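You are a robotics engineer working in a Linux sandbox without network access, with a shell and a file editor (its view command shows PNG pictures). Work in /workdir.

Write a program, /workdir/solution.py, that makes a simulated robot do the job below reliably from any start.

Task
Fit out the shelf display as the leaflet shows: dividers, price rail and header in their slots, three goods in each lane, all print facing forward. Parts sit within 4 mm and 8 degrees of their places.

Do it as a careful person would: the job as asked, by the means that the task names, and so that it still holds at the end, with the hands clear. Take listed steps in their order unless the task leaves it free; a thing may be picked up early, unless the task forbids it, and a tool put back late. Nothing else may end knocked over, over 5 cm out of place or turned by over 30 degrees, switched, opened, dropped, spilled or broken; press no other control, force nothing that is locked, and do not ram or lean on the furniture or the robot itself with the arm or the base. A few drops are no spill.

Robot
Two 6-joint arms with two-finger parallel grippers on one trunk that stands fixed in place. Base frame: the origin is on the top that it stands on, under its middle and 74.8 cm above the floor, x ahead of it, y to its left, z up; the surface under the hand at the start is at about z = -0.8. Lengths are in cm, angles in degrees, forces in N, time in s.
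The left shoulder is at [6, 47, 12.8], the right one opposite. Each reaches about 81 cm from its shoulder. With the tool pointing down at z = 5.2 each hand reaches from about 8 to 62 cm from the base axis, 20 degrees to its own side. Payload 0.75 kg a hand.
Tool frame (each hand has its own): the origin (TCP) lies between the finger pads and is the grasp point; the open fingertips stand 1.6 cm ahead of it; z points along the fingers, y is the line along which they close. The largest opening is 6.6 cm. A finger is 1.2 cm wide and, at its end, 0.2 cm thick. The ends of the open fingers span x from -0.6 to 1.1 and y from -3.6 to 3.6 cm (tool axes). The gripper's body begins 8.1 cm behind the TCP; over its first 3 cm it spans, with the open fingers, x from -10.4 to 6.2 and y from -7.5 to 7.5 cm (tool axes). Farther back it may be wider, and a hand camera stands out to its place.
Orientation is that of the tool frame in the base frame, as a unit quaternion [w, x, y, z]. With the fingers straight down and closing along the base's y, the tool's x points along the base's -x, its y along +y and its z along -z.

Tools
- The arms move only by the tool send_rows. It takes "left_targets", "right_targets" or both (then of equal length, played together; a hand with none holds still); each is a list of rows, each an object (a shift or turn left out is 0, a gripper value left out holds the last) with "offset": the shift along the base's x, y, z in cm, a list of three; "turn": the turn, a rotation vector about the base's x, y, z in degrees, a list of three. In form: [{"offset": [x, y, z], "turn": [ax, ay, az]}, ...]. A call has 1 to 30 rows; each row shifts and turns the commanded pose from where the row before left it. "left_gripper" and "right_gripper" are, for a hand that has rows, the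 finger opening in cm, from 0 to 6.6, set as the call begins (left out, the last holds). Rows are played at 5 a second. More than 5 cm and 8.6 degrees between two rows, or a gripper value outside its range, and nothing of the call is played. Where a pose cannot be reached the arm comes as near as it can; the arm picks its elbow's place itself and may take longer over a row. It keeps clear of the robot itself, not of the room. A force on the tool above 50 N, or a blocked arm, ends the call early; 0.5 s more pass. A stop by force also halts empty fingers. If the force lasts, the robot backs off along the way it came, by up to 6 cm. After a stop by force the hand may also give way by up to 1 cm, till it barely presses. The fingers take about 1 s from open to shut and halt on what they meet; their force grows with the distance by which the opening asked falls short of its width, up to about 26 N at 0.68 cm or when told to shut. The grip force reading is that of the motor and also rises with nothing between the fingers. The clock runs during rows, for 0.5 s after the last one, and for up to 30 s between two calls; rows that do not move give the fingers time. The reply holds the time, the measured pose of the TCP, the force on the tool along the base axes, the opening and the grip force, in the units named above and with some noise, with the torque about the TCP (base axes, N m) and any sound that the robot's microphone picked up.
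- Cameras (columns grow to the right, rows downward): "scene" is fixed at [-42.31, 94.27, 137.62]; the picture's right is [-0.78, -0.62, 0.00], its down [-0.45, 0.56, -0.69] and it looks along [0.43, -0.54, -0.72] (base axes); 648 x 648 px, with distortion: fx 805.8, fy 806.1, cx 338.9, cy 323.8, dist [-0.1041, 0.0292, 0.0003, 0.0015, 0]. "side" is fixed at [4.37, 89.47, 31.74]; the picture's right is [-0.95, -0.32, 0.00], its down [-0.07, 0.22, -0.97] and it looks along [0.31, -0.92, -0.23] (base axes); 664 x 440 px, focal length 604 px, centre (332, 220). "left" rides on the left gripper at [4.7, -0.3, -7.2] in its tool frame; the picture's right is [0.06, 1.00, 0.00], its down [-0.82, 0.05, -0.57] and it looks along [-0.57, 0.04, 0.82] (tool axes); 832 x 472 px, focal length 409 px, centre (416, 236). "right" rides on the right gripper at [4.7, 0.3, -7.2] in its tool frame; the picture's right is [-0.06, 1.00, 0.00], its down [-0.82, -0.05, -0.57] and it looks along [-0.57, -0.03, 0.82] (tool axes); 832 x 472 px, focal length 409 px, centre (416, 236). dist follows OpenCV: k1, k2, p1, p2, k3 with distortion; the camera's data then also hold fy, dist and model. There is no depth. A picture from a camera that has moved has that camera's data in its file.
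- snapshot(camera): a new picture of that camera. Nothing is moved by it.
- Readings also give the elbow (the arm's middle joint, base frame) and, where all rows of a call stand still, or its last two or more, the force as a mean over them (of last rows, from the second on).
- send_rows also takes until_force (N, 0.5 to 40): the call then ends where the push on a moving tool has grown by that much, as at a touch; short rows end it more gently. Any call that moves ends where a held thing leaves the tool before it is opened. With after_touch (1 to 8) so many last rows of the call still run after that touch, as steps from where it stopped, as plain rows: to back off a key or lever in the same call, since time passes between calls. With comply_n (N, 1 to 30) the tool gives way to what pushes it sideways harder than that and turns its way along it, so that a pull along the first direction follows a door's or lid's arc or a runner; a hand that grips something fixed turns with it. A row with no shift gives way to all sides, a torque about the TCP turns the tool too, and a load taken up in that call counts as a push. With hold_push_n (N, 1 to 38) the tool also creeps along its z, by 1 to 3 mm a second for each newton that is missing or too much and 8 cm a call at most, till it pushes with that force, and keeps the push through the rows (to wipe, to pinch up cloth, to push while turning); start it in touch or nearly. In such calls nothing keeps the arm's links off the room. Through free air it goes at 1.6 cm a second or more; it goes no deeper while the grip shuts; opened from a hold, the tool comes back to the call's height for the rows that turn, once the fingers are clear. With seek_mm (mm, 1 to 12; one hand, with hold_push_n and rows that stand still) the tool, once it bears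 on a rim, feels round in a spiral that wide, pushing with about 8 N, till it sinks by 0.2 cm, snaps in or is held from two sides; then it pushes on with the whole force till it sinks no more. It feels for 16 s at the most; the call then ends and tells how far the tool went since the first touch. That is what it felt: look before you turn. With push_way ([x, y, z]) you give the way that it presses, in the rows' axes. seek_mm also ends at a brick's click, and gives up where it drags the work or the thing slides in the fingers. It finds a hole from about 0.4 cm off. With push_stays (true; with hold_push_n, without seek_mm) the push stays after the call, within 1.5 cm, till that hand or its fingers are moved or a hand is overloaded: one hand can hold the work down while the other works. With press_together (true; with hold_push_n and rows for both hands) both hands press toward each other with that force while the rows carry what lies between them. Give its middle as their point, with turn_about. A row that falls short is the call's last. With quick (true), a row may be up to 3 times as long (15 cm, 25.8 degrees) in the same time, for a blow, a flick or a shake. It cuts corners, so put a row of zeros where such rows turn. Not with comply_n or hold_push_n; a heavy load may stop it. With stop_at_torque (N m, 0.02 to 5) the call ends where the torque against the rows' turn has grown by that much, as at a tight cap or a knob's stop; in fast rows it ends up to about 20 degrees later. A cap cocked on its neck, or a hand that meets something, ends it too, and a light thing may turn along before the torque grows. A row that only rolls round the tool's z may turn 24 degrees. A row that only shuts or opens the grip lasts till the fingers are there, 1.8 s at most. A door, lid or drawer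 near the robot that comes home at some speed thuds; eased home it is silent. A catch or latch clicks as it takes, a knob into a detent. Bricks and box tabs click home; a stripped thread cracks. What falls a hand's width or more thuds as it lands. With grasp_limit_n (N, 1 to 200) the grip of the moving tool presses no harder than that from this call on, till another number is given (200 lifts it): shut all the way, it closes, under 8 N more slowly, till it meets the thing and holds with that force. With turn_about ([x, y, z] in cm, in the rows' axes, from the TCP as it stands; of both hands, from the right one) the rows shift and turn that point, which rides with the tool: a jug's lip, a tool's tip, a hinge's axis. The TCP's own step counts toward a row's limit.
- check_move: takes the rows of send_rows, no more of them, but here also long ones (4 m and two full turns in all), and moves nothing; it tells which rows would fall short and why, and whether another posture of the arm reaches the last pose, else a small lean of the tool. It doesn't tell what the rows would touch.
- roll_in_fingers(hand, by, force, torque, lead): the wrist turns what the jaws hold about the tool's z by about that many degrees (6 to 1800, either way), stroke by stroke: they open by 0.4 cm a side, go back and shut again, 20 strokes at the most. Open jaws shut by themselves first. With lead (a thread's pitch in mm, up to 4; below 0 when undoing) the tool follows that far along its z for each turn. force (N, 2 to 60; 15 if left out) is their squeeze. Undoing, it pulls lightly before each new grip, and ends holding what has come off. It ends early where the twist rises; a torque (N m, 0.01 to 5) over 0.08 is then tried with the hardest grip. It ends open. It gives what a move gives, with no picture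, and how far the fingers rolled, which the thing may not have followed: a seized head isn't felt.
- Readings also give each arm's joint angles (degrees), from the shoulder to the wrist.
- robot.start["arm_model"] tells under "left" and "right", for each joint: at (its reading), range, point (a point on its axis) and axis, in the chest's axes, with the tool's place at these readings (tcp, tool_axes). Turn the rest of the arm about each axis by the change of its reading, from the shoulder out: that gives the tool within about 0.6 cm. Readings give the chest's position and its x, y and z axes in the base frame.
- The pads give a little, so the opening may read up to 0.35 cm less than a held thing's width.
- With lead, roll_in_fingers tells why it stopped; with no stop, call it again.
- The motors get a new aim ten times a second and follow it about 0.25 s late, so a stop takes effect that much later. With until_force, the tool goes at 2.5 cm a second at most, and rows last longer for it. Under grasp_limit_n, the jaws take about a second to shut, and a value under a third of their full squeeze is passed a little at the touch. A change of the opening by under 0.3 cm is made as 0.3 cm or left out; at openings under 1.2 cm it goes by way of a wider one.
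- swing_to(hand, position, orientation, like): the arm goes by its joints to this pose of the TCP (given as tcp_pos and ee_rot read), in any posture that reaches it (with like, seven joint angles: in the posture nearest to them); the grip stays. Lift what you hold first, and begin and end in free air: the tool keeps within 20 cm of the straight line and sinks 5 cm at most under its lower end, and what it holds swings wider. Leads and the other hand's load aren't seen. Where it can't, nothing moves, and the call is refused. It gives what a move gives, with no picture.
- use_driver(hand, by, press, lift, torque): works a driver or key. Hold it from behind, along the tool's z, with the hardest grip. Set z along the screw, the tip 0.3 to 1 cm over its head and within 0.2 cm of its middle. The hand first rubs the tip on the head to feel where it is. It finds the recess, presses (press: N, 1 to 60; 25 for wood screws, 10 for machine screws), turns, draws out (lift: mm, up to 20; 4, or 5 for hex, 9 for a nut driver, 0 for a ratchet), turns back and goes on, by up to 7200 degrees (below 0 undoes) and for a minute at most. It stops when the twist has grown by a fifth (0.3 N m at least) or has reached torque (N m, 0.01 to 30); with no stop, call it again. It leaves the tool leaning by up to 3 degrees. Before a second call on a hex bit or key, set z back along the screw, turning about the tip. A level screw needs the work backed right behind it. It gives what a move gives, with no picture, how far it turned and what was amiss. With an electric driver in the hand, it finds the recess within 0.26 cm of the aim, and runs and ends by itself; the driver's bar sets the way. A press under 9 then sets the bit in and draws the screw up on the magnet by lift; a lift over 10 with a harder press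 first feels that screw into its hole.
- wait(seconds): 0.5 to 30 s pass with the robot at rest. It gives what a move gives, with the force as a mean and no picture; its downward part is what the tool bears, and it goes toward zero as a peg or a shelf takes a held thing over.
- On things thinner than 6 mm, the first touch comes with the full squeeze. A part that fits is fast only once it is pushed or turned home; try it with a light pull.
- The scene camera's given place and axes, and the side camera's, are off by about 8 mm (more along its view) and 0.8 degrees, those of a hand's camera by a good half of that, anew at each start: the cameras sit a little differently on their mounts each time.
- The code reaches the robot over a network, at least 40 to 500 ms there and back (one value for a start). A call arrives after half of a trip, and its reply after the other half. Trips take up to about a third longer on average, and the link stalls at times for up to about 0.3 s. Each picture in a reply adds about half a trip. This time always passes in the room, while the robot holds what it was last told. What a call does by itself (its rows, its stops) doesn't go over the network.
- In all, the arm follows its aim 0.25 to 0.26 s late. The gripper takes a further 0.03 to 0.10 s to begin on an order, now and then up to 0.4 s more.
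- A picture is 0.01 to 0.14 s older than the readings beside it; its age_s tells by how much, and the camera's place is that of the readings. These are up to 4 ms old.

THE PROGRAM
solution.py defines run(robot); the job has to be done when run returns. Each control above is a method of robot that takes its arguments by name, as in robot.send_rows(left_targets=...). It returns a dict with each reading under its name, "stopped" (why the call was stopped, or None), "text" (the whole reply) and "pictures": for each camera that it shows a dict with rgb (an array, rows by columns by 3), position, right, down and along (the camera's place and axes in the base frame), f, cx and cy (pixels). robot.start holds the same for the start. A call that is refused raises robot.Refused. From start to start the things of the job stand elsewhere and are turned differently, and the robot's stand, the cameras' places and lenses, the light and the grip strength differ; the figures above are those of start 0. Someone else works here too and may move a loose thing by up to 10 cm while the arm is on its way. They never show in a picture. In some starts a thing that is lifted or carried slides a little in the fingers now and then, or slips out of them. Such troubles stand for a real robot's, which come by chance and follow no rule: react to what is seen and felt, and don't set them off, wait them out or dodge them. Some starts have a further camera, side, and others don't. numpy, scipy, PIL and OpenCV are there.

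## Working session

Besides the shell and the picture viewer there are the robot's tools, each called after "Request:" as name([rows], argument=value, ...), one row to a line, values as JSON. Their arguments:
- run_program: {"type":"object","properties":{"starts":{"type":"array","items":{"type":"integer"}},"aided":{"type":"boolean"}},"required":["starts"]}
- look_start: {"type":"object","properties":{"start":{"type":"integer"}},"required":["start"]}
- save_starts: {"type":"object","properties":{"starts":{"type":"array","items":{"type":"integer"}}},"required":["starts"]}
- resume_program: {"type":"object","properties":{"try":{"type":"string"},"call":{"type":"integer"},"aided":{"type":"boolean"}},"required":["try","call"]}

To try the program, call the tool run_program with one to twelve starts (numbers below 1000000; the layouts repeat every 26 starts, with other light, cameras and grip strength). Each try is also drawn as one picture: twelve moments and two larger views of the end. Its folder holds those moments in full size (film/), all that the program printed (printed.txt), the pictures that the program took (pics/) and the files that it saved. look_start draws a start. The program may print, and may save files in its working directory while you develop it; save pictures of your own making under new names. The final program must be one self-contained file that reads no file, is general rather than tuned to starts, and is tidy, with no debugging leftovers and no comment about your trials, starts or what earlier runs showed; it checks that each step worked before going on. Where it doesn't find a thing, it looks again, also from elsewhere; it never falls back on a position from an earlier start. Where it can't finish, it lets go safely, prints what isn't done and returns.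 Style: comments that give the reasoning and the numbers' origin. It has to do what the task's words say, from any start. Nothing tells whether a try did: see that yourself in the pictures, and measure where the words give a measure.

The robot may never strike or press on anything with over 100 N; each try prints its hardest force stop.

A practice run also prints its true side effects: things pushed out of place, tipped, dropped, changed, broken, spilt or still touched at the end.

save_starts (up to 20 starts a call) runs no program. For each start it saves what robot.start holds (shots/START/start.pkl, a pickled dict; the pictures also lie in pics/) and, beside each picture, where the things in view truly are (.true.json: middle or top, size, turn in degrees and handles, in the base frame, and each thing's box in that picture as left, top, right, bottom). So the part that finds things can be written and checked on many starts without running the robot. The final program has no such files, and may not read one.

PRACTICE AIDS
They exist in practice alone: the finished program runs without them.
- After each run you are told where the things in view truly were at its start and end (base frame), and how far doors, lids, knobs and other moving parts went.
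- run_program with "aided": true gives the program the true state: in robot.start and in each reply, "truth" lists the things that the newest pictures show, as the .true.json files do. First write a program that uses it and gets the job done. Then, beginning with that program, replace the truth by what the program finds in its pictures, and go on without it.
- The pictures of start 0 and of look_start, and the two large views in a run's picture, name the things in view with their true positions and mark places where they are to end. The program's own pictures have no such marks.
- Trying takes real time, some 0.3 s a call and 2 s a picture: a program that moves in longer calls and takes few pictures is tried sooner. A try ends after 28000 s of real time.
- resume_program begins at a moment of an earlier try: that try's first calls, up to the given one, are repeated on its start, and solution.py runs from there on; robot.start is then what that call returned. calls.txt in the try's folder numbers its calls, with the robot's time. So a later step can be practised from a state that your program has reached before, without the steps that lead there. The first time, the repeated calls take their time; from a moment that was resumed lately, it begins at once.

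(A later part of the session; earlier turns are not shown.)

```bash
cd /workdir/dev; cat src/f_things.py src/g_scene.py
```

```text
# ---------------------------------------------------------------------------
# The parts: their shapes, and how their poses are read from pictures. A part's
# frame lies in the middle of its foot, z up, the print facing -x. Sizes are for
# scale 1 and were measured in pictures unrolled onto the parts' faces.
# ---------------------------------------------------------------------------

SAMPLES = 1200  # points on a skin, so some 4 mm apart on a good


def oval(half_x, half_y, z, label, power=2.0):
    """A level, rounded ring that has corners where a label ends, `label` degrees to either side of the front."""
    angles = np.radians(np.interp(np.arange(36), [0, 24, 36], [label - 180, 180 - label, 180 + label]))
    rays = np.c_[np.cos(angles), np.sin(angles)]
    return np.c_[rays / norm(rays / [half_x, half_y], power, axis=1, keepdims=True), np.full(36, z)]


class Shape:
    """A skin stretched over rings of corners, as samples of its faces and of its edges.

    `cover` tells, for a point of the skin, what share of it around there has the tint.
    """

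    def __init__(self, tint, rings, cover):
        self.tint = tint
        count, corners = len(rings[0]), np.vstack(rings)
        faces = [[k * count + n % count for k, n in ((low, a), (low, a + 1), (low + 1, a + 1), (low + 1, a))]
                 for low in range(len(rings) - 1) for a in range(count)]
        faces += [list(range(count))[::-1], list(range(len(corners) - count, len(corners)))]
        beside = {}
        for face in faces:
            middle = (corners[face].min(0) + corners[face].max(0)) / 2
            normal = unit(np.cross(corners[face], corners[np.roll(face, -1)]).sum(0))
            beside.update({side: (middle, normal) for side in zip(face, np.roll(face, -1))})
        # Each edge is listed once for either face: point, tangent, then normal and cover of its own and the other face.
        rows = []
        for a, b in beside:
            samples = int(norm((corners[b] - corners[a]) * [1, 1, 2]) / 0.45) + 1
            for row in along_edge(corners[b], corners[a], samples, 0.5 / samples):
                rows.append(np.concatenate([row, *([*normal, cover(*(0.98 * row[:3] + 0.02 * middle))]
                                                   for middle, normal in (beside[a, b], beside[b, a]))]))
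        self.edges = np.array(rows)
        self.rim = self.edges[::len(rows) // 30, :3]
        # Of a white part only the lit top stands out.
        triangles = np.array([(middle, corners[a], corners[b]) for (a, b), (middle, normal) in beside.items()
                              if tint != WHITE or normal[Z] > 0.9])
        areas = np.cross(triangles[:, 1] - triangles[:, 0], triangles[:, 2] - triangles[:, 0])
        random, total = np.random.default_rng(0), np.cumsum(norm(areas, axis=1))
        picks = random.permutation(np.searchsorted(total, np.linspace(0, total[-1], SAMPLES // 2)))
        points = np.einsum("nk,nkd->nd", random.dirichlet([1, 1, 1], len(picks)), triangles[picks])
        # Each sample has a twin opposite, so that front and back are told apart by the very same spots.
        self.points, self.normals = (np.hstack([half, half * [-1, -1, 1]]).reshape(-1, 3)
                                     for half in (points, unit(areas[picks])))
        self.cover = np.array([cover(*point) for point in self.points])

    def pierce(self, middles, radius):
        """Add the rims of small dark holes in the top."""
        rims = (shift(*middles.T)[:, None] @ turn(Z, np.arange(0, 360, 45)) @ shift(radius)).reshape(-1, 4, 4)
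        self.edges = np.vstack([self.edges, *([*origin(rim), *rim[:3, Y], 0, 0, 1, 0, 0, 0, -1, 0] for rim in rims)])

    def outline(self, eye):
        """The edges that show from `eye`: points, tangents, and whether their inner side has the tint."""
        points, tangents, own, other = np.split(self.edges, [3, 6, 10], 1)
        sight = unit(eye - points)
        facing, beyond = (own[:, :3] * sight).sum(1), (other[:, :3] * sight).sum(1)
        pale_foot = (other[:, Z] < -0.9) & (own[:, Z] < 0.9) & (own[:, 3] < 0.4)  # it merges with the table
        shows = (facing > 0) & (beyond <= 0) & ~pale_foot
        # Besides the silhouette there are the rim of an end and the border of a label.
        shows |= (facing > 0.15) & (beyond > 0.15) & (np.abs(own[:, Z]) > 0.9) & (np.abs(other[:, Z]) < 0.1)
        shows |= (facing > 0.25) & (beyond > 0.25) & (own[:, 3] > 0.9) & (other[:, 3] < 0.3)
        return points[shows], tangents[shows], own[shows, 3] > 0.4


CAN_LABEL, BOTTLE_LABEL = 62.7, 55.4  # degrees to either side of the front


def box_cover(x, y, z):
    if x < -2.299:  # the front: a white wave under large white letters
        return 0.0 if z < 2.75 else 0.15 if 3.9 < z < 7.4 and abs(y) < 1.8 else 0.85
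    return 0.0 if x > 2.299 and 0.65 < z < 3.65 and abs(y) < 2.15 else 1.0  # the back has a bar code


def can_cover(x, y, z):
    if 2.1 < z < 10.1 and np.degrees(np.arctan2(abs(y), -x)) < CAN_LABEL:
        return 0.5 if z < 4.3 else 0.15
    return float(0.27 < z < 11.7)  # both ends are bare metal


def bottle_cover(x, y, z):
    return 0.1 if 3.2 < z < 7.65 and np.degrees(np.arctan2(abs(y), -x)) < BOTTLE_LABEL else float(z < 11.45)


def header_cover(x, y, z):
    return 0.35 if x < -0.149 and 13.7 < z < 16.3 and abs(y) < 8.8 else 1.0  # a line of white letters


def grasps(along, heights, spins, width, cost):
    """Grasps as rows of the pads' y and z, the hand's spin and tilt, the width between the pads and a cost.

    The hand tilts about the line along which the pads close, so they stay flat on the part.
    """
    y, z, spin, tilt = grid(along, heights, spins, np.arange(-90, 91, 10))
    return np.c_[y, z, spin, tilt, np.full(len(y), width), cost + (y / 6)**2]


class Kind:
    """What is the same for all parts of one sort."""

    def __init__(self, name, count, shape, blocks, grasp_rows):
        self.name, self.count, self.shape = name, count, shape
        self.blocks = np.array(blocks, float)  # each: z range, half sizes in x and y, rounding
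        self.bottom, self.height = self.blocks[0, 0], self.blocks[-1, 1]
        self.grasps = np.vstack(grasp_rows)


def panel(name, count, tint, length, height, tab_place, tab_length, grasp_rows, cover=lambda x, y, z: 1.0):
    """A sheet 3 mm thick with two tabs 2 cm wide, `tab_place` to either side of its middle."""
    inner, outer, tip = tab_place - 1, tab_place + 1, 0.1 - tab_length
    half = [(inner, 0), (inner, tip), (outer, tip), (outer, 0), (length / 2, 0), (length / 2, height)]
    rim = half + [(-y, z) for y, z in half[::-1]]
    shape = Shape(tint, [[(x, y, z) for y, z in rim] for x in (-0.15, 0.15)], cover)
    return Kind(name, count, shape, [(-tab_length, height, 0.15, length / 2, 0)], grasp_rows)


# Spins of the hand: the pads on a part's front and back, on its sides, or any way round it.
FACES, SIDES, AROUND = (90, -90), (0, 180), np.arange(0, 360, 15)
# Panels are pinched just under their top edge. Goods are best taken above their middle, so that they hang upright.
DIVIDER = panel("divider", 4, WHITE, 15.4, 5.0, 5.0, 1.1, [grasps(np.linspace(-6, 6, 7), [3.4], FACES, 0.3, 0)])
RAIL = panel("price rail", 1, YELLOW, 20.4, 2.8, LANE, 1.1, [grasps(np.linspace(-8.8, 8.8, 9), [1.7], FACES, 0.3, 0)])
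# The header's long tabs would cant in their slots if it were lifted from beyond them.
HEADER = panel("header", 1, RED, 20.4, 17.0, LANE, 3.0, [grasps(np.linspace(-6, 6, 7), [15.2], FACES, 0.3, 0)],
               header_cover)
BOX_CORNERS = ((2.3, -2.6), (2.3, 2.6), (-2.3, 2.6), (-2.3, -2.6))
BOX = Kind("box", 3, Shape(BLUE, [[(x, y, z) for x, y in BOX_CORNERS] for z in (0, 10)], box_cover),
           [(0, 10, 2.3, 2.6, 0)],
           [grasps([0], [7.3], SIDES, 5.2, 0), grasps([0], [7.3], FACES, 4.6, 0),
            grasps([0], [5, 8.5], SIDES, 5.2, 0.7), grasps([0], [5, 8.5], FACES, 4.6, 0.7)])
CAN_PROFILE = ((2.4, 0.03), (2.38, 0.27), (2.34, 4.3), (2.34, 10.1), (2.4, 11.7), (2.4, 11.97))
CAN = Kind("can", 3, Shape(ORANGE, [oval(radius, radius, z, CAN_LABEL) for radius, z in CAN_PROFILE], can_cover),
           [(0, 12, 2.4, 2.4, 2.4)], [grasps([0], [9.7], AROUND, 4.8, 0), grasps([0], [6, 10.6], AROUND, 4.8, 0.7)])
CAN.shape.pierce(origin(turn(Z, np.arange(30, 360, 60)) @ shift(0.9, 0, 11.97)), 0.15)  # they show how it is turned
BOTTLE = Kind("bottle", 3, Shape(GREEN, [oval(2.23, 2.43, z, BOTTLE_LABEL, 3) for z in (0.2, 3.2, 7.65, 8.7)]
                                 + [oval(1.33, 1.33, z, BOTTLE_LABEL) for z in (11.45, 13.35)], bottle_cover),
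              [(0, 9.2, 2.25, 2.45, 1.5), (9.2, 10.8, 1.9, 2.0, 1.6), (10.8, 14.2, 1.33, 1.33, 1.33)],
              [grasps([0], [7.4], SIDES, 4.9, 0), grasps([0], [7.4], FACES, 4.5, 0),
               grasps([0], [12.5], AROUND, 2.65, 3),  # by the cap, where there is no room beside it
               grasps([0], [5], SIDES, 4.9, 0.7), grasps([0], [5], FACES, 4.5, 0.7)])
PANELS, GOODS = (DIVIDER, RAIL, HEADER), (BOX, CAN, BOTTLE)


def likely_steps(sizes, frame=shift()):
    """How far a pose may be off, as six rows of a shift and a turn, in the axes of a frame on the part."""
    axes = frame[:3, :3].T
    return np.diag(sizes) @ np.block([[axes, 0 * axes], [np.radians(np.cross(origin(frame), axes)), axes]])


# What a part rests on leaves it few ways to be off, and that steadies each fit.
STANDING = likely_steps([1.5, 1.5, 0.15, 0.05, 0.05, 15])
FALLEN = likely_steps([0.8, 0.8, 0.8, 7, 7, 15], shift(z=6))
SLOTTED = likely_steps([1, 1, 0.2, 0.2, 1, 5])
MEASURED = likely_steps([0.3, 0.3, 0.05, 0.05, 0.1, 1])


def squared(hold, grasp):
    """The hold, mended so that the part lies flat on the pads and midway between them, as it did in `grasp`."""
    tipped = np.degrees(np.cross(hold[:3, :3] @ grasp[:3, Y], [0, 1, 0]))
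    hold = shift(*PAD) @ motion(np.r_[0, 0, 0, tipped]) @ shift(*-PAD) @ hold
    return shift(y=-origin(hold)[Y]) @ hold


# How well a part's edges and colours fit the pictures, how much worse its colours would fit
# if it faced another way, and the verdict.
Sighting = namedtuple("Sighting", "edges colour lead found")


class Thing:
    def __init__(self, kind, pose, scale):
        self.kind, self.pose, self.scale = kind, pose, scale
        self.home = pose  # where it was last taken from
        self.sure = False  # whether it has been seen so well that its front is certain
        self.placed = False  # whether it has been seen right in its place, where the next row will hide its print
        self.tumbled = False  # whether it has fallen, so that it may be the other way up than it seems
        self.suspect = False  # whether it may have moved since it was last measured

    @property
    def fallen(self):
        return self.kind in GOODS and lean(self.pose) > 5

    @property
    def least_agreement(self):
        # A part's edges agree by 0.45 and more, those of other things in its place by 0.3 at most.
        # With its lit top turned away, a good lacks its clearest edges.
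        return 0.33 if lean(self.pose) < 60 else 0.24

    @property
    def middle(self):
        """From the thing's foot to its middle."""
        return shift(z=self.kind.shape.points[:, Z].mean() * self.scale)

    @property
    def flips(self):
        """The thing as it is, and end for end."""
        return self.middle @ turn(X, [0, 180]) @ inverse(self.middle)

    def solids(self, pose=None):
        pose = self.pose if pose is None else pose
        return [Solid.spanning(pose, (-a, a), (-b, b), (low, high), rounding)
                for low, high, a, b, rounding in self.kind.blocks * self.scale]

    def balls(self, pose):
        return np.vstack([solid.balls() for solid in self.solids(pose)])

    def grasps(self, standing=True):
        """The ways to take the thing: the tool's pose in its frame, the width between the pads and a cost.

        With `standing`, these are only the ways by which a good can be stood on its foot.
        """
        y, z, spin, tilt, width, cost = self.kind.grasps.T
        poses = shift(0, y * self.scale, z * self.scale) @ turn(Z, spin) @ turn(Y, 180 - tilt) @ shift(*-PAD)
        centres, radii = hand_balls(poses, width)
        usable = ((centres[..., Z] - radii).min(-1) > 0.5) | (self.kind in PANELS or not standing)
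        # The hand's body has to pass the thing's far end. The balls around it stand out by half a cm.
        room = room_among(self.solids(shift()), centres[:, radii > 0], radii[radii > 0])
        usable &= room > (0 if self.kind in PANELS else -0.5)
        if not self.fallen:
            return list(zip(poses[usable], width[usable] * self.scale, cost[usable]))
        # A lying good may have to be taken above its middle, where the fingertips can't get down beside it.
        # The farther from its centre of weight it is taken, the likelier it swings down.
        body, lying = self.kind.blocks[0, 1], 60 < lean(self.pose) < 120
        foot_up = shift(z=body * self.scale) @ turn(X, 180)
        ends = [(shift(), z, usable), (foot_up, body - z, usable & (z < body) & (not standing))]
        return [(shift(*up * self.pose[Z, :3]) @ end @ poses[k], width[k] * self.scale,
                 2 * up + ((height[k] - 5.5) / 2)**2)
                for up in (0, 0.5, 1.3 if self.kind is BOX else 0.7)[:3 if lying else 1]
                for end, height, chosen in ends for k in np.flatnonzero(chosen)]

    def points(self, count=40, pose=None):
        return place(self.pose if pose is None else pose, self.kind.shape.points[:count] * self.scale)

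    def outline(self, pose):
        """A few dozen points along the thing's edges."""
        return place(pose, self.kind.shape.rim * self.scale)

    def matcher(self, views, screens, slack=0.0):
        """A function that tells for poses, from -1 to 1, how well the colours in the views bear them out.

        Without `slack` the poses are to be near the present one. With it they may be anywhere,
        and count as right if they are within about that many cm.
        """
        shape = self.kind.shape
        cover = shape.cover.clip(0.1, 0.9)
        # Log odds against a background that has the tint in one pixel of ten.
        plain, tinted = np.log([(1 - cover) / 0.9, cover / 0.1]) / np.log(9)
        evidence = []
        for view in views:
            # What is hidden is judged once, on a coarse net of rays.
            rows, columns = np.mgrid[6:view.lens.size[1]:12, 6:view.lens.size[0]:12]
            rays = view.lens.rays(np.c_[columns.ravel(), rows.ravel()])
            ends = place(view.pose, rays * (100 if slack else norm(self.points().mean(0) - origin(view.pose))))
            like = cv2.dilate(view.tinted(shape.tint), np.ones([2 * int(slack * view.lens.focal[0] / 70) + 1] * 2))
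            clear = cv2.resize(np.float32(view.sees(ends, screens).reshape(rows.shape)), like.shape[::-1])
            evidence.append((view, like, clear * view.area[::2, ::2]))

        def match(poses, count):
            points = self.points(count, poses)
            normals = shape.normals[:count] @ np.swapaxes(poses[..., :3, :3], -1, -2)
            total, weight = 0, np.full(points.shape[:-1], 1e-6)
            for view, like, clear in evidence:
                pixels = np.clip(view.project(points) + 0.5, 0, view.lens.size - 1).astype(int)
                column, row = np.moveaxis(pixels // 2, -1, 0)
                # Seen at a glancing angle, a face mirrors the room and loses its colour.
                facing = (unit(origin(view.pose) - points) * normals).sum(-1)
                shown = clear[row, column] * np.maximum(facing - 0.15, 0)**2
                total, weight = total + shown * like[row, column], weight + shown
            known, odds = np.minimum(8 * weight, 1), plain[:count] + (tinted - plain)[:count] * total / weight
            return (known * odds).sum(-1) / (known.sum(-1) + 0.1 * count)

        return match

    def nestle(self, views, screens, solids):
        """Move the thing from a very rough pose to where its colours fit best without its piercing the solids."""
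        match, centre = self.matcher(views, screens), self.pose @ self.middle

        def posed(steps):
            return centre @ motion(steps * [1.5, 1.5, 1.5, 20, 20, 60]) @ inverse(self.middle)

        def merit(poses):
            return match(poses, 200) + 0.2 * np.minimum(room_among(solids, self.outline(poses), 0) + 0.3, 0)

        self.pose = posed(climb(lambda steps: merit(posed(steps)), np.zeros(6), 1))

    def edge_merits(self, view, spread, screens, reach):
        """How much the view looks like the thing's border at each half pixel across its edges, `reach` cm each way,
        and by how many half pixels each row of `spread` moves the edges."""
        camera, tint = inverse(self.pose) @ view.pose, self.kind.shape.tint
        points, tangents, tinted = self.kind.shape.outline(origin(camera) / self.scale)
        seen = view.sees(place(self.pose, points * self.scale), screens)
        points, tangents, tinted = points[seen] * self.scale, tangents[seen], tinted[seen, None]
        if len(points) < 8:
            return None
        reach *= view.lens.focal[0] / norm(points - origin(camera), axis=1).mean()
        pitch = max(0.5, reach / 35)
        count = round(reach / pitch) + 6
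        profiles, pixels, normals = view.cross_sections(camera, points, tangents, pitch * np.arange(-count, count + 1))
        light = profiles.min(-1) + 1
        like = np.where(tinted & (tint != WHITE), likeness(profiles, tint),
                        likeness(profiles, WHITE) * light / ndimage.maximum_filter1d(light, 41))
        # A border is a change of colour, well above the grain, with the thing's colour on its inner side only.
        merit = norm(slope(profiles), axis=-1) * np.roll(like, 3, 1) * (1 - 0.8 * np.roll(like, -3, 1))
        peaks = merit / (merit + 8) * (merit == ndimage.maximum_filter1d(merit, 3))
        # Each is widened to what the camera's own pose may be off by.
        merit = np.max([np.roll(peaks, k, 1) * np.exp(-(k / 6)**2) for k in range(-10, 11)], 0)
        merit[:, :6] = merit[:, -6:] = 0
        moved = view.lens.project(motion(-1e-3 * spread) @ camera, points)
        return merit, 1e3 / pitch * ((moved - pixels) * normals).sum(-1)

    def fit(self, views, spread, screens):
        """Move the thing's edges onto those in the views. Gives how well they agree, from 0 to 1."""
        prior, step, agreement = self.pose, np.zeros(6), 0.0
        for reach, width in ((2.2, 1), (1.5, 0.7), (0.4, 0.1)):  # from coarse to fine
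            found = [each for view in views if (each := self.edge_merits(view, spread, screens, reach))]

            def merits(steps):
                for merit, slopes in found:
                    count, length = merit.shape
                    columns = np.clip((steps - step) @ slopes + length / 2, 0, length - 1)
                    yield merit[np.arange(count), columns.astype(int)]

            if found:
                # Neighbouring points err alike, so a view counts for little more with many of them than with few.
                best = climb(lambda steps: sum(80 * each.sum(-1) / (each.shape[-1] + 40) for each in merits(steps))
                             - (steps**2).sum(-1) / 2, step, width)
                agreement, step = np.concatenate(list(merits(best))).mean(), best
                self.pose = prior @ motion(step @ spread)
        return agreement

    def locate(self, views, spread, screens, starts=shift([0])):
        """Find the pose from a rough one, setting out from each of the `starts`, which are relative to it."""
        views = sorted(views, key=lambda view: -view.sees(self.points(), screens).mean()
                       / apart(view.pose, self.pose))[:6]
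        screens = [solid for solid in screens
                   if any(solid.grown(2).hides(origin(view.pose), self.points()).any() for view in views)]
        match = self.matcher(views, screens)
        rough, trials = self.pose, []
        for self.pose in rough @ starts:
            trials.append((self.fit(views, spread, screens), match(self.pose, SAMPLES), self.pose))
        edges, colour, self.pose = max(trials, key=lambda trial: trial[0] + 2 * trial[1]
                                       - 0.04 * apart(trial[2] @ self.middle, rough @ self.middle))
        lead = colour - match(self.pose @ turn(Z, np.arange(60, 301, 30)), SAMPLES).max()
        # Glare and shade take much of the colour, so it needs only to make up what the edges lack.
        found = edges > self.least_agreement and edges + colour > (0.25 if self.placed else 0.46)
        return Sighting(edges, colour, lead, found)


def climb(score, start, width):
    """The six numbers near `start` that score highest, by differential evolution."""
    random = np.random.default_rng(0)
    trials = np.vstack([start, start + width * random.normal(size=(300, 6)) * random.uniform(0, 1.3, (300, 1))])
    for _ in range(16):
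        best = trials[np.argsort(-score(trials))[:16]]
        first, second, third = random.choice(best, (3, 120))
        leaps = width * random.normal(size=first.shape) * (random.uniform(size=first.shape) < 0.1)
        trials = np.vstack([best, first + 0.5 * (second - third) + leaps])
    return best[0]


# ---------------------------------------------------------------------------
# What is known of the room. The bench's frame is the display's, let down onto the table.
# ---------------------------------------------------------------------------

# Where to search, as x and y ranges on the bench: goods stand to the right and in front, racks to the left.
GOODS_ZONE, RACK_ZONE, TABLE = ((-37, 34), (-56, 17)), ((-14, 20), (17, 43)), ((-40, 36), (-59, 60))
LEAFLET_LEAN = 28.0  # that of its stand


class Scene:
    def __init__(self, arms):
        self.arms, self.things, self.lost = arms, [], []
        self.display, self.scale = shift(34, -3, 1.2), 1.0  # only where to look first: between the arms
        base = np.eye(4)
        # The trunk and the arms' feet. Like the room's sizes, theirs were measured in pictures and rounded outward.
        self.robot = [Solid.spanning(base, (-5.5, 5.5), (-5.5, 5.5), (0, 12), 5.0),
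                      Solid.spanning(base, (-30, 3), (-6, 6), (12, 90), 2.0)]
        for arm in arms:
            foot = shift(*arm.shoulder[:2])
            self.robot += [Solid.spanning(foot, (-20, 9.5), (-9.5, 9.5), (0, 10), 9.0),
                           Solid.spanning(foot, (-21, 10.5), (-10.5, 10.5), (-1, 1.2))]
        # Until the display is found, the arms stay above and inside of anything the bench may hold.
        self.bounds = [Solid.spanning(base, (27, 70), (-40, 45), (-5, 21.5)),
                       Solid.spanning(base, (-10, 70), (-38, 38), (-5, 15.5)),
                       Solid.spanning(base, (51, 90), (-45, 30), (-5, 29)),
                       Solid.spanning(base, (62, 90), (-90, 90), (-5, 90)),
                       Solid.spanning(base, (-40, 20), (-70, -53), (31, 90))]
        self.unexplored, self.fittings, self.goods_layer = [], [], []

    @property
    def bench(self):
        return self.display @ shift(z=-BASE_THICKNESS * self.scale)

    def furnish(self):
        """Lay out the room around the display; the base is screwed to the middle of the table."""
        display, bench, scale = self.display, self.bench, self.scale
        deep, wide = np.multiply(BASE_HALF, scale)
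        self.bounds = [Solid.spanning(bench, *TABLE, (-5, 0)),
                       Solid.spanning(bench, (36, 60), (-90, 90), (0, 90)),        # back wall
                       Solid.spanning(bench, (-60, 60), (-90, -59), (0, 90)),      # right wall
                       Solid.spanning(bench, (-90, -18), (-70, -52), (31, 90)),    # the sign on it
                       Solid.spanning(bench, (-20, 60), (60, 99), (0, 40))]        # someone else's work, to the left
        self.goods_layer = [Solid.spanning(bench, *GOODS_ZONE, (0, BOTTLE.height * scale))]
        # Until they are found, the arms keep out of wherever the goods, the racks, the header and the leaflet may be.
        self.unexplored = [*self.goods_layer,
                           Solid.spanning(bench, (-16, 16), (15, 42), (0, 8)),
                           Solid.spanning(bench, (9, 15), (16, 42), (0, 21 * scale)),
                           Solid.spanning(bench @ shift(11.5) @ turn(Y, LEAFLET_LEAN), (0, 12), (-31, 28), (0, 33))]
        # The base and its back bar: a hair lower than they are, so as not to hide the foot of what stands on them.
        bar = np.multiply([(7.8, 9.4), (-9, 9), (0, BACK_BAR_HEIGHT - 0.1)], scale)
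        self.fittings = [Solid.spanning(display, (-deep, deep), (-wide, wide), (-2, -0.1)),
                         Solid.spanning(display, *bar)]

    def other(self, arm):
        return self.arms[1 - self.arms.index(arm)]

    def holder(self, thing):
        return next((arm for arm in self.arms if arm.load is thing), None)

    def lose(self, thing):
        """Note that the thing has to be searched for. If it has fallen, it may have struck others around.

        The dividers are left out: they sit deep between the goods, and at worst lean as far as their slots allow.
        """
        self.things.remove(thing)
        self.lost.append(thing)
        for other in self.things:
            near = norm((origin(other.pose) - origin(thing.pose))[:2]) < 12  # about a good's length
            other.suspect |= near and other.kind is not DIVIDER

    def parts(self, *left_out):
        return [solid for thing in self.things if thing not in left_out for solid in thing.solids()]

    def screens(self, *left_out):
        """What can be in the way of a look, the arms apart."""
        return self.robot + self.fittings + self.parts(*left_out)

    def obstacles(self, *left_out):
        return self.bounds + self.unexplored + self.screens(*left_out)

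    def around(self, arm):
        """All that the arm has to keep clear of."""
        return self.obstacles(arm.load) + self.other(arm).solids()
```

```bash
cd /workdir/dev; cat src/i_find.py src/j_plan.py
```

```text
# ---------------------------------------------------------------------------
# Finding the display, the leaflet and the parts.
# ---------------------------------------------------------------------------

CLEAR_LEAD = 0.04  # about half of what print in plain view adds to the colours' fit
# A good may face any way. A panel's long edges fit anywhere along it, and print can pass for its ends.
SPINS, SLIDES = turn(Z, np.arange(0, 360, 30)), shift(y=np.linspace(-3, 3, 7))


def warmth_step(views, screens, points, inward):
    """How much warmer in hue the pictures are just inside rows of points than just outside."""
    total, count = 0, 3
    for view in views:
        inner, outer = (view.colours(view.project(points + side * inward)) + 1 for side in (1, -1))
        step = inner @ [1, 0, -1] / inner.sum(-1) - outer @ [1, 0, -1] / outer.sum(-1)
        seen = view.sees(points, screens)
        total, count = total + (seen * np.clip(step, -0.04, 0.04)).sum(-1), count + seen.sum(-1)
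    return total / count


def sight_leaflet(views, bench, screens):
    """The leaflet as a block, or None. It is a leaning card of cream paper on a bluish table."""
    x, spin = grid(np.arange(10, 22, 0.25), np.arange(-8, 8.1))
    feet = bench @ shift(x) @ turn(Z, spin) @ turn(Y, LEAFLET_LEAN)
    steps = warmth_step(views, screens, place(feet, np.outer(np.arange(-12, 13), [0, 1, 0])), 0.3 * bench[:3, X])
    foot, y = feet[steps.argmax()], np.arange(11, 34, 0.2)
    right, left = (warmth_step(views, screens, place(foot @ shift(y=side * y), np.outer(np.arange(1, 20), [0, 0, 1])),
                               -0.3 * side * foot[:3, Y]) for side in (-1, 1))
    # Its drawing has borders too, but only the sheet's own lie as far apart as those of A3, give or take a tenth.
    first, last = np.divmod(np.argmax((right[:, None] + left) * (np.abs(y[:, None] + y - 42) < 4.6)), len(y))
    if min(steps.max(), right[first], left[last]) < 0.018:  # half the step of a border in plain view
        return None
    return Solid.spanning(foot, (-0.2, 16), (-y[first] - 0.2, y[last] + 0.2), (0, 0.72 * (y[first] + y[last])))


class Finder:
    def __init__(self, scene, mover):
        self.scene, self.mover, self.random = scene, mover, np.random.default_rng(2)

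    def calibrate(self):
        """Look at the base from six sides with each hand. Gives the views."""
        scene, calibration = self.scene, Calibration(self.scene.arms)
        for wanted, arm in itertools.product((2, 6), scene.arms):
            for _ in range(10):
                if len(calibration.slots[arm]) < wanted:
                    slots = place(scene.display, SLOTS[:, :3] * scene.scale)
                    for view in self.mover.look(arm, slots, (24, 45), elevation=(48, 88),
                                                earlier=calibration.views[arm], haste=wanted < 3):
                        calibration.add(view)
            if len(calibration.slots[arm]) < wanted - 1:
                raise Setback(f"the {arm.side} camera does not find the display's base")
            self.mover.park(arm)
            scene.display, scene.scale = calibration.solve()
            if all(calibration.slots.values()):  # one arm alone leaves the display some centimetres off
                scene.furnish()
        return list(itertools.chain(*calibration.views.values()))

    def survey(self):
        """Calibrate, and find all parts and the leaflet, which the arms must not brush."""
        scene, (left, right) = self.scene, self.scene.arms
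        scene.things.clear()
        views = self.calibrate()
        views = self.search((HEADER, RAIL, DIVIDER), RACK_ZONE, views, 3)
        for thing in scene.things:
            length = thing.kind.blocks[0, 3] * thing.scale - 0.6
            scene.fittings.append(Solid.spanning(thing.pose, (-2.2, 2.2), (-length, length), (-4, -0.15)))  # its rack
        views = self.search((BOX, BOTTLE, CAN), GOODS_ZONE, views, 2)
        for arm, y in 2 * [(right, -18), (right, -18), (left, 12), (left, -18)]:
            corner = place(scene.bench, np.stack(grid([14, 20], [y - 12, y - 4, y + 4, y + 14], [0, 10]), -1))
            views += self.mover.look(arm, corner, (28, 45), azimuth=(120, 260), earlier=views[-3:])
            if leaflet := sight_leaflet(views, scene.bench, scene.screens()):
                scene.fittings.append(leaflet)
                scene.unexplored = []
                return
        raise Setback("the leaflet is not found")

    def missing(self, kind):
        return kind.count - sum(thing.kind is kind for thing in self.scene.things)

    def idle_arms(self, point):
        """The arms that hold nothing, the nearer one to the point first."""
        return sorted((arm for arm in self.scene.arms if arm.load is None), key=lambda arm: norm(arm.shoulder - point))

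    def look(self, points, distance, **wishes):
        for arm in self.idle_arms(points.mean(0)):
            if views := self.mover.look(arm, points, distance, **wishes):
                return views
        return []

    def search(self, kinds, zone, views, times):
        """Look over the zone, each spot so many times and then more often, till no part of these kinds is missing."""
        scene, views = self.scene, list(views)
        spots = place(scene.bench, np.stack(grid(*(np.arange(low + 2, high, 4) for low, high in zone), [5]), -1))
        spots = spots[room_among(scene.screens() + scene.unexplored[-1:], spots[:, None], 0) > 0]
        near = norm(spots[:, None] - spots, axis=-1) < 14
        tried = np.zeros(len(spots))
        for wanted in range(times, times + 4):
            for _ in range(10):
                need = np.maximum(wanted - tried - sum(view.sees(spots, scene.screens()) * 1 for view in views), 0)
                if (near @ need).max() < 6:
                    break
                patch = near[(near @ need).argmax()]
                tried += 0.3 * patch  # so that spots which nothing can see are given up
                views += self.look(spots[patch & (need > 0)], (26, 42), elevation=(45, 75), earlier=views[-3:])
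            for kind in kinds:
                self.discover(kind, zone, views)
            if not any(map(self.missing, kinds)):
                return views
        raise Setback(f"a {next(filter(self.missing, kinds)).name} is not found")

    def likely_poses(self, kind, zone):
        scene = self.scene
        if kind in PANELS:  # the racks hold the panels as high, and about the same way round, as the display does
            steps = (1.5, 0.4) if kind is DIVIDER else (0.4, 1.5)
            x, y, spin = grid(*(np.arange(*span, step) for span, step in zip(zone, steps)), np.arange(-6, 7, 3))
            return (scene.display @ shift(x, y, BACK_BAR_HEIGHT * scene.scale * (kind is HEADER))
                    @ turn(Z, spin + 90 * (kind is DIVIDER)))
        if not scene.lost:
            return scene.bench @ shift(*grid(*(np.arange(*span, 1.5) for span in zone)))
        # A good that has fallen mostly stands or lies on the table, but it may lean, or rest on other things.
        count = 40000
        x, y, way, spin, slant = (self.random.uniform(*span, count) for span in (*zone, (0, 360), (0, 360), (0, 180)))
        z = 2.4 + 3 * np.abs(np.cos(np.radians(slant))) + 10 * self.random.uniform(size=count)**3
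        return (scene.bench @ shift(x, y, z) @ turn(Z, way) @ turn(X, slant) @ turn(Z, spin)
                @ shift(z=-kind.height * scene.scale / 2))

    def discover(self, kind, zone, views):
        """Add to the scene the missing parts of this kind that the views show in the zone."""
        scene = self.scene
        if not self.missing(kind):
            return
        poses, dropped = self.likely_poses(kind, zone), kind in GOODS and bool(scene.lost)
        views = [view for view in views if view.sees(origin(poses[::7])).any()]
        alike = [solid.grown(0.6) for thing in scene.things if thing.kind is kind for solid in thing.solids()]
        match = Thing(kind, poses[0], scene.scale).matcher(views, alike if dropped else scene.screens(), 0.4)
        scores, middles = match(poses, 40), place(poses, [[0, 0, kind.height / 2]])
        for _ in range(self.missing(kind) + 3):
            taken = scene.parts()
            scores[room_among(taken, middles, 0) < 2] = 0
            if not self.missing(kind) or scores.max() < 0.2:
                break
            thing = Thing(kind, poses[scores.argmax()], scene.scale)
            scores[room_among(thing.solids(), middles, 0) < 1] = 0
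            if (self.make_out(thing, views) if dropped else
                    self.locate(thing, views).found and room_among(taken, thing.points(), 0) > 0.1):
                scene.things.append(thing)

    def make_out(self, good, views):
        """Find how a good lies of which only the rough place is known; tells whether it is there."""
        trials, solids, good.tumbled = [], self.scene.obstacles(), True
        for good.pose in good.pose @ good.flips:
            good.nestle(views, self.scene.screens(), solids)
            sighting = self.locate(good, views)
            if sighting.found and room_among(solids, good.outline(good.pose), 0) > -0.8:
                trials.append((sighting.edges + sighting.colour, good.pose))
        if trials:
            good.pose = max(trials, key=lambda trial: trial[0])[1]
        return bool(trials)

    def locate(self, thing, views):
        screens, here = self.scene.screens(thing), shift([0])
        if thing.kind in PANELS:
            return thing.locate(views, SLOTTED, screens, here if thing.sure else SLIDES)
        if thing.fallen:
            flips = thing.flips[:2 if thing.kind is BOX else 1, None]  # only its print tells a box's ends apart
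            thing.locate(views, FALLEN, screens, here if thing.sure else np.concatenate(flips @ SPINS))
            sighting = thing.locate(views, FALLEN / 2, screens, shift(z=np.linspace(-1.5, 1.5, 7)))
            if thing.fallen:
                return sighting
        thing.pose = shift(*origin(thing.pose)) @ turn(Z, heading(thing.pose))
        return thing.locate(views, STANDING, screens, here if thing.sure else SPINS)

    def inspect(self, thing):
        """Measure a standing part afresh, from two sides or more until its front is certain."""
        views, known, sighting = [], thing.pose, None
        for attempt in range(5):
            front = heading(thing.pose) + 180
            azimuth = (front - 60, front + 60) if thing.kind in GOODS and attempt % 2 == 0 else (0, 360)
            fresh = self.look(np.vstack([thing.points(20), thing.outline(thing.pose)]), (18, 34), elevation=(35, 65),
                              azimuth=azimuth, earlier=views, subject=thing)
            views += fresh
            if not fresh or len(views) < 2:
                continue
            thing.pose = known
            sighting = self.locate(thing, views)
            doubtful = not thing.placed and (not sighting.found or sighting.lead < -CLEAR_LEAD / 2)
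            if thing.sure and (doubtful or apart(thing.pose, known) > 0.8):
                thing.pose, thing.sure, thing.placed = known, False, False
                sighting = self.locate(thing, views)
            thing.sure |= sighting.found and (thing.kind in PANELS or sighting.lead > CLEAR_LEAD)
            if thing.sure and sighting.found or sighting.colour < -0.1:
                break
        if sighting is None:
            raise Setback(f"no camera gets a view of a {thing.kind.name}")
        if not sighting.found:
            thing.pose = known
            self.scene.lose(thing)
            raise Setback(f"a {thing.kind.name} is not where it was")
        thing.suspect = False
        self.glance_around(thing, views)
        if thing.kind is CAN and thing.tumbled:
            self.check_ends(thing)

    def check_ends(self, can):
        """A can looks much the same end for end, so look straight at one end: only the lid has dark holes."""
        for end in sorted(can.pose @ can.flips, key=lean):
            spots = place(end, np.stack(grid(*[np.linspace(-1.1, 1.1, 30)] * 2, [CAN.height]), -1) * can.scale)
            rise, way = 90 - lean(end), np.degrees(np.arctan2(end[Y, Z], end[X, Z]))
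            leeway = 25 + 2 * max(rise, 0)
            views = self.look(spots[::31], (16, 30), elevation=(max(rise - 40, 15), min(rise + 48, 88)),
                              azimuth=(way - leeway, way + leeway), subject=can) if rise > -20 else []
            if views and views[0].sees(spots, self.scene.screens(can)).mean() > 0.9:
                light, can.tumbled = views[0].colours(views[0].project(spots)).mean(-1), False
                if np.percentile(light, 2) > 0.8 * np.median(light):  # holes would be about half as bright as the lid
                    end = end @ can.flips[1]
                if apart(end, can.pose) > 1:
                    can.pose, can.sure = end, False
                    self.inspect(can)
                return

    def glance_around(self, subject, views, slack=0.3):
        """Note which other goods in these views are no longer within `slack` of where they were measured."""
        scene = self.scene
        for thing in scene.things:
            screens = scene.screens(thing)
            if (thing.kind in GOODS and thing is not subject and not scene.holder(thing)
                    and sum(view.sees(thing.points(), screens).mean() > 0.25 for view in views) > 1):
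                again = copy.copy(thing)
                found = again.locate(views, MEASURED, screens).found
                thing.suspect |= not found or apart(again.pose, thing.pose) > slack

    def review(self):
        """Look over all goods once more, from several sides."""
        points, views = np.vstack([thing.points(10) for thing in self.scene.things if thing.kind in GOODS]), []
        for _ in range(4):
            views += self.look(points, (24, 40), elevation=(40, 75), earlier=views)
        self.glance_around(None, views, 0.15)

    def catch_up(self):
        """Measure the parts that may have moved, and search for those that are lost, first near where they were."""
        scene = self.scene
        for thing in [thing for thing in scene.things if thing.suspect]:
            with suppress(Setback):
                self.inspect(thing)
        while scene.lost:
            kind, (x, y, _) = scene.lost[0].kind, origin(inverse(scene.bench) @ scene.lost[0].pose)
            with suppress(Setback):
                self.search([kind], ((x - 15, x + 15), (y - 15, y + 15)), [], 3)
            if self.missing(kind):
                self.search([kind], TABLE if kind in GOODS else RACK_ZONE, [], 2)
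            scene.lost = [thing for thing in scene.lost if thing.kind is not kind]


# ---------------------------------------------------------------------------
# Choosing grips. Where no one grip serves both for taking a part and for putting
# it in place, goods are set down and taken anew, and panels change hands in the air.
# ---------------------------------------------------------------------------

RISES = np.array([0, 4.5, 8, 12, 17.0])  # out of a slot, over a divider, and at last over all goods
BACK_OFF = 5.5  # takes the fingertips well clear of a panel
# Costs only rank the choices: a hand tilted by 50 degrees costs 1, and so do 3 mm of room or a metre's way.
RELAY_COST = 3.0  # as much as a hand tilted by 60 degrees at both ends

Grip = namedtuple("Grip", "arm grasp width cost")  # `grasp` is the tool's pose in the part's frame
Plan = namedtuple("Plan", "cost first station second", defaults=(np.inf, None, None, None))


def cheapest_first(costs):
    return np.argsort(costs)[:np.isfinite(costs).sum()]


def posture_costs(arm, tools, required, solids, gaps, strict=True):
    """What each column of tool poses costs the arm; infinite unless the first `required` poses can be had."""
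    joints = arm.joints_for(tools, passes=1)
    reach = joint_room(joints)
    usable = np.flatnonzero((reach[:required] > 3 * strict).all(0))
    room = np.full(tools.shape[1], -1.0)
    if len(usable):
        room[usable] = arm.room(joints[:2, usable], solids, gaps[usable]).min(0) + 0.25 * (not strict)
    # Tilted with its camera on top, the hand still sees what it takes, so that way is the cheaper.
    tilt = (180 - lean(tools[0])) / np.where(tools[0, :, Z, X] > 0, 50, 28)
    costs = tilt**2 + 0.3 / np.maximum(room, 0.05) + 4 / np.maximum(reach[0], 1) + 0.6 * (reach < 2).sum(0)
    return np.where(room > 0.05, costs, np.inf)


class Planner:
    def __init__(self, scene):
        self.scene, self.random = scene, np.random.default_rng(1)
        self.failures = []  # arms and tool poses that have led to a setback

    def costs(self, thing, grips, poses, in_air=False, strict=True):
        """What it costs to take or leave the thing with each grip, at one pose or at one for each."""
        scene, costs = self.scene, np.full(len(grips), np.inf)
        arms, grasps, widths, _ = map(np.array, zip(*grips))
        tools = poses @ grasps
        askew = np.abs(tools[:, Z, Y]) * (not in_air)  # beside a thing that rests, the pads had best be level
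        for arm in scene.arms:
            own = (arms == arm) & (askew < 0.6)
            if own.any() and in_air:
                solids = [solid.grown(MARGIN) for solid in scene.obstacles(thing) + scene.goods_layer]
                way = tools[own] @ shift(z=-np.array([[0], [BACK_OFF]]))
                costs[own] = posture_costs(arm, way, 2, solids, widths[own] + 4)
            elif own.any():
                way, required = shift(z=RISES[:, None]) @ tools[own], 2 if thing.kind is HEADER else 3
                costs[own] = posture_costs(arm, way, required, scene.obstacles(thing), widths[own] + 0.8, strict)
        for arm, tool in self.failures:
            costs += 1.5 * (arms == arm) * np.exp(-(stride(tools, tool) / 12)**2)
        return costs + 5 * askew

    def carrying(self, grips, starts, ends):
        """What it costs to carry the thing between these poses with each grip."""
        arms, grasps, _, _ = map(np.array, zip(*grips))
        costs = np.zeros(len(grips))
        for arm in set(arms):
            own = arms == arm
            costs[own] = travel(*(arm.joints_for((poses @ grasps)[own], passes=0) for poses in (starts, ends))) / 100
        return np.nan_to_num(costs**2, nan=np.inf)

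    def grips(self, thing, pose, standing=True):
        """All grips on the thing, and what they cost with it at this pose."""
        every = [Grip(arm, *each) for each in thing.grasps(standing) for arm in self.scene.arms]
        return every, self.costs(thing, every, pose) + [grip.cost for grip in every]

    def first_grips(self, thing, standing=True):
        if holder := self.scene.holder(thing):
            return [holder.grip_used._replace(grasp=inverse(holder.hold))], np.zeros(1)
        return self.grips(thing, thing.pose, standing)

    def plan(self, thing, goal):
        """The best way to get the thing to `goal`, from where it rests or as it is held."""
        if thing.kind in GOODS and room_among(self.scene.parts(thing), thing.points(200, goal), 0) < -0.5:
            return Plan()
        plan = self.cheapest(thing, goal)
        return plan if np.isfinite(plan.cost) or not thing.fallen else self.lay_over(thing, goal)

    def lay_over(self, good, goal):
        """A way to lay a fallen good down in the open, so that it can be stood up from there."""
        firsts, taking = self.first_grips(good, standing=False)
        if not np.isfinite(taking).any():
            return Plan()
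        spots, costs = self.stations(good, 2000)
        chosen = self.random.choice(cheapest_first(taking), len(spots))
        firsts = [firsts[k] for k in chosen]
        # It comes to lie with the pads level, on one or the other of the two sides that they leave free.
        spins = np.array([np.degrees(np.arctan2(*grip.grasp[:2, Y])) for grip in firsts])
        depths = good.kind.blocks[0, 2:4] @ [np.cos(np.radians(spins))**2, np.sin(np.radians(spins))**2]
        stations = (spots @ shift(z=depths * good.scale) @ turn(Y, self.random.choice([-90, 90], len(spots)))
                    @ turn(Z, spins) @ inverse(good.middle))
        costs += (RELAY_COST + taking[chosen] + self.costs(good, firsts, stations)
                  + self.carrying(firsts, good.pose, stations))
        costs[room_among(self.scene.screens(good), good.outline(stations), 0) < MARGIN] = np.inf
        best, laid = Plan(), copy.copy(good)
        for k in cheapest_first(costs)[:8]:
            laid.pose = stations[k]
            onward = self.cheapest(laid, goal)
            if costs[k] + onward.cost < best.cost:
                best = Plan(costs[k] + onward.cost, firsts[k], stations[k], onward.first)
        return best

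    def cheapest(self, thing, goal):
        """The cheapest way with one grip, or with one change of grips."""
        # A panel goes into its slots best from an upright hand at its middle.
        care = 3 if thing.kind in PANELS else 1
        firsts, taking = self.first_grips(thing)
        every, leaving = self.grips(thing, goal)
        leaving *= care
        if self.scene.holder(thing):
            direct = care * (firsts[0].cost + self.costs(thing, firsts, goal, strict=False))
        else:
            direct = taking + leaving
        # A good that lies is first stood up in the open, as it may swivel in the fingers on the way.
        direct += np.inf if thing.fallen and lean(thing.pose) > 30 else self.carrying(firsts, thing.pose, goal)
        best = Plan(direct.min(), firsts[direct.argmin()])
        if best.cost > taking.min() + leaving.min() + RELAY_COST:
            best = min(best, self.relay(thing, goal, firsts, taking, every, leaving), key=lambda plan: plan.cost)
        return best

    def relay(self, thing, goal, firsts, taking, seconds, leaving):
        """The cheapest of many random ways to change from one of the first grips to one of the second."""
        in_air, count = thing.kind in PANELS, 2500
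        rows, columns = cheapest_first(taking)[:80], cheapest_first(leaving)[:80]
        firsts, seconds = [firsts[k] for k in rows], [seconds[k] for k in columns]
        pairs = taking[rows, None] + leaving[columns]
        if in_air:
            arms, grasps, _, _ = map(np.array, zip(*seconds))
            balls = hand_balls(grasps, 3.0)
            for row, first in zip(pairs, firsts):
                row[(arms == first.arm) | (room_among(hand_solids(first.grasp, 3.0), *balls) < 0.8)] = np.inf
        if not np.isfinite(pairs).any():
            return Plan()
        odds = np.exp((pairs.min() - pairs.ravel()) / 1.5)
        row, column = np.divmod(self.random.choice(pairs.size, count, p=odds / odds.sum()), len(seconds))
        stations, costs = self.stations(thing, count)
        costs += RELAY_COST + pairs[row, column]
        for grips, chosen, end in ((firsts, row, thing.pose), (seconds, column, goal)):
            if (alive := np.isfinite(costs)).any():
                some = [grips[k] for k in chosen[alive]]
                costs[alive] += (0.5 * self.costs(thing, some, stations[alive], in_air)
                                 + self.carrying(some, stations[alive], end))
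        for k in cheapest_first(costs):
            plan = Plan(costs[k], firsts[row[k]], stations[k], seconds[column[k]])
            if not in_air or arms_apart(plan):
                return plan
        return Plan()

    def blocker(self, thing, goal, spares):
        """The good that has to get out of the thing's way first, or None. `spares` are also moved for mere ease."""
        scene, things, cost = self.scene, self.scene.things, self.plan(thing, goal).cost
        if cost < 3 * RELAY_COST:
            return None
        goods = [good for good in (spares if np.isfinite(cost) else things) if good.kind in GOODS and good is not thing]
        try:
            for good in sorted(goods, key=lambda good: min(apart(good.pose, thing.pose), apart(good.pose, goal)))[:6]:
                scene.things = [other for other in scene.things if other is not good]
                if self.plan(thing, goal).cost + 1.5 * RELAY_COST < cost:
                    return good
            return None
        finally:
            scene.things = things

    def siding(self, good, *places):
        """A free spot for the good, out of the way of work at these places."""
        spots, costs = self.stations(good, 300)
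        costs += sum(np.maximum(20 - apart(spots, each), 0) for each in places)
        return min(spots[np.argsort(costs)[:40:5]], key=lambda spot: self.plan(good, spot).cost)

    def stations(self, thing, count):
        """Random poses for changing grips, and their costs: free spots of the table, or the air over it."""
        scene, uniform = self.scene, self.random.uniform
        if thing.kind in PANELS:
            poses = (scene.bench @ shift(uniform(-18, 4, count), uniform(-22, 26, count), uniform(18, 30, count))
                     @ turn(Z, uniform(0, 360, count)) @ turn(X, uniform(-35, 35, count)))
            balls = thing.balls(np.eye(4))
            room = room_among(scene.obstacles(thing) + scene.goods_layer, place(poses, balls[:, :3]), balls[:, 3])
            return poses, np.where(room > MARGIN + 0.5, (lean(poses) / 40)**2, np.inf)
        spots = scene.bench @ shift(uniform(-30, 12, 4 * count), uniform(-40, 30, 4 * count))
        # A good's corners reach 3.5 cm from its axis, and the fingers 1.5 cm more.
        room = room_among(scene.screens(thing), place(spots, [[0, 0, 1], [0, 0, 8], [0, 0, 15]]), 5)
        best = np.argsort(-room)[:count]
        poses = spots[best] @ turn(Z, uniform(0, 360, count))
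        return poses, np.where(room[best] > 0, apart(poses, scene.bench) / 30 - room[best] / FAR + 1, np.inf)


def arms_apart(plan):
    """Whether the arms keep clear of each other while a panel changes hands."""
    giver, taker = plan.first.arm, plan.second.arm
    joints = [grip.arm.joints_for(plan.station @ grip.grasp @ shift(z=-np.array([0, BACK_OFF]))) for grip in plan[1::2]]
    return all(taker.room(joints[1], giver.solids(posture, 3.0), 3.0).min() > 0.7 for posture in joints[0])
```

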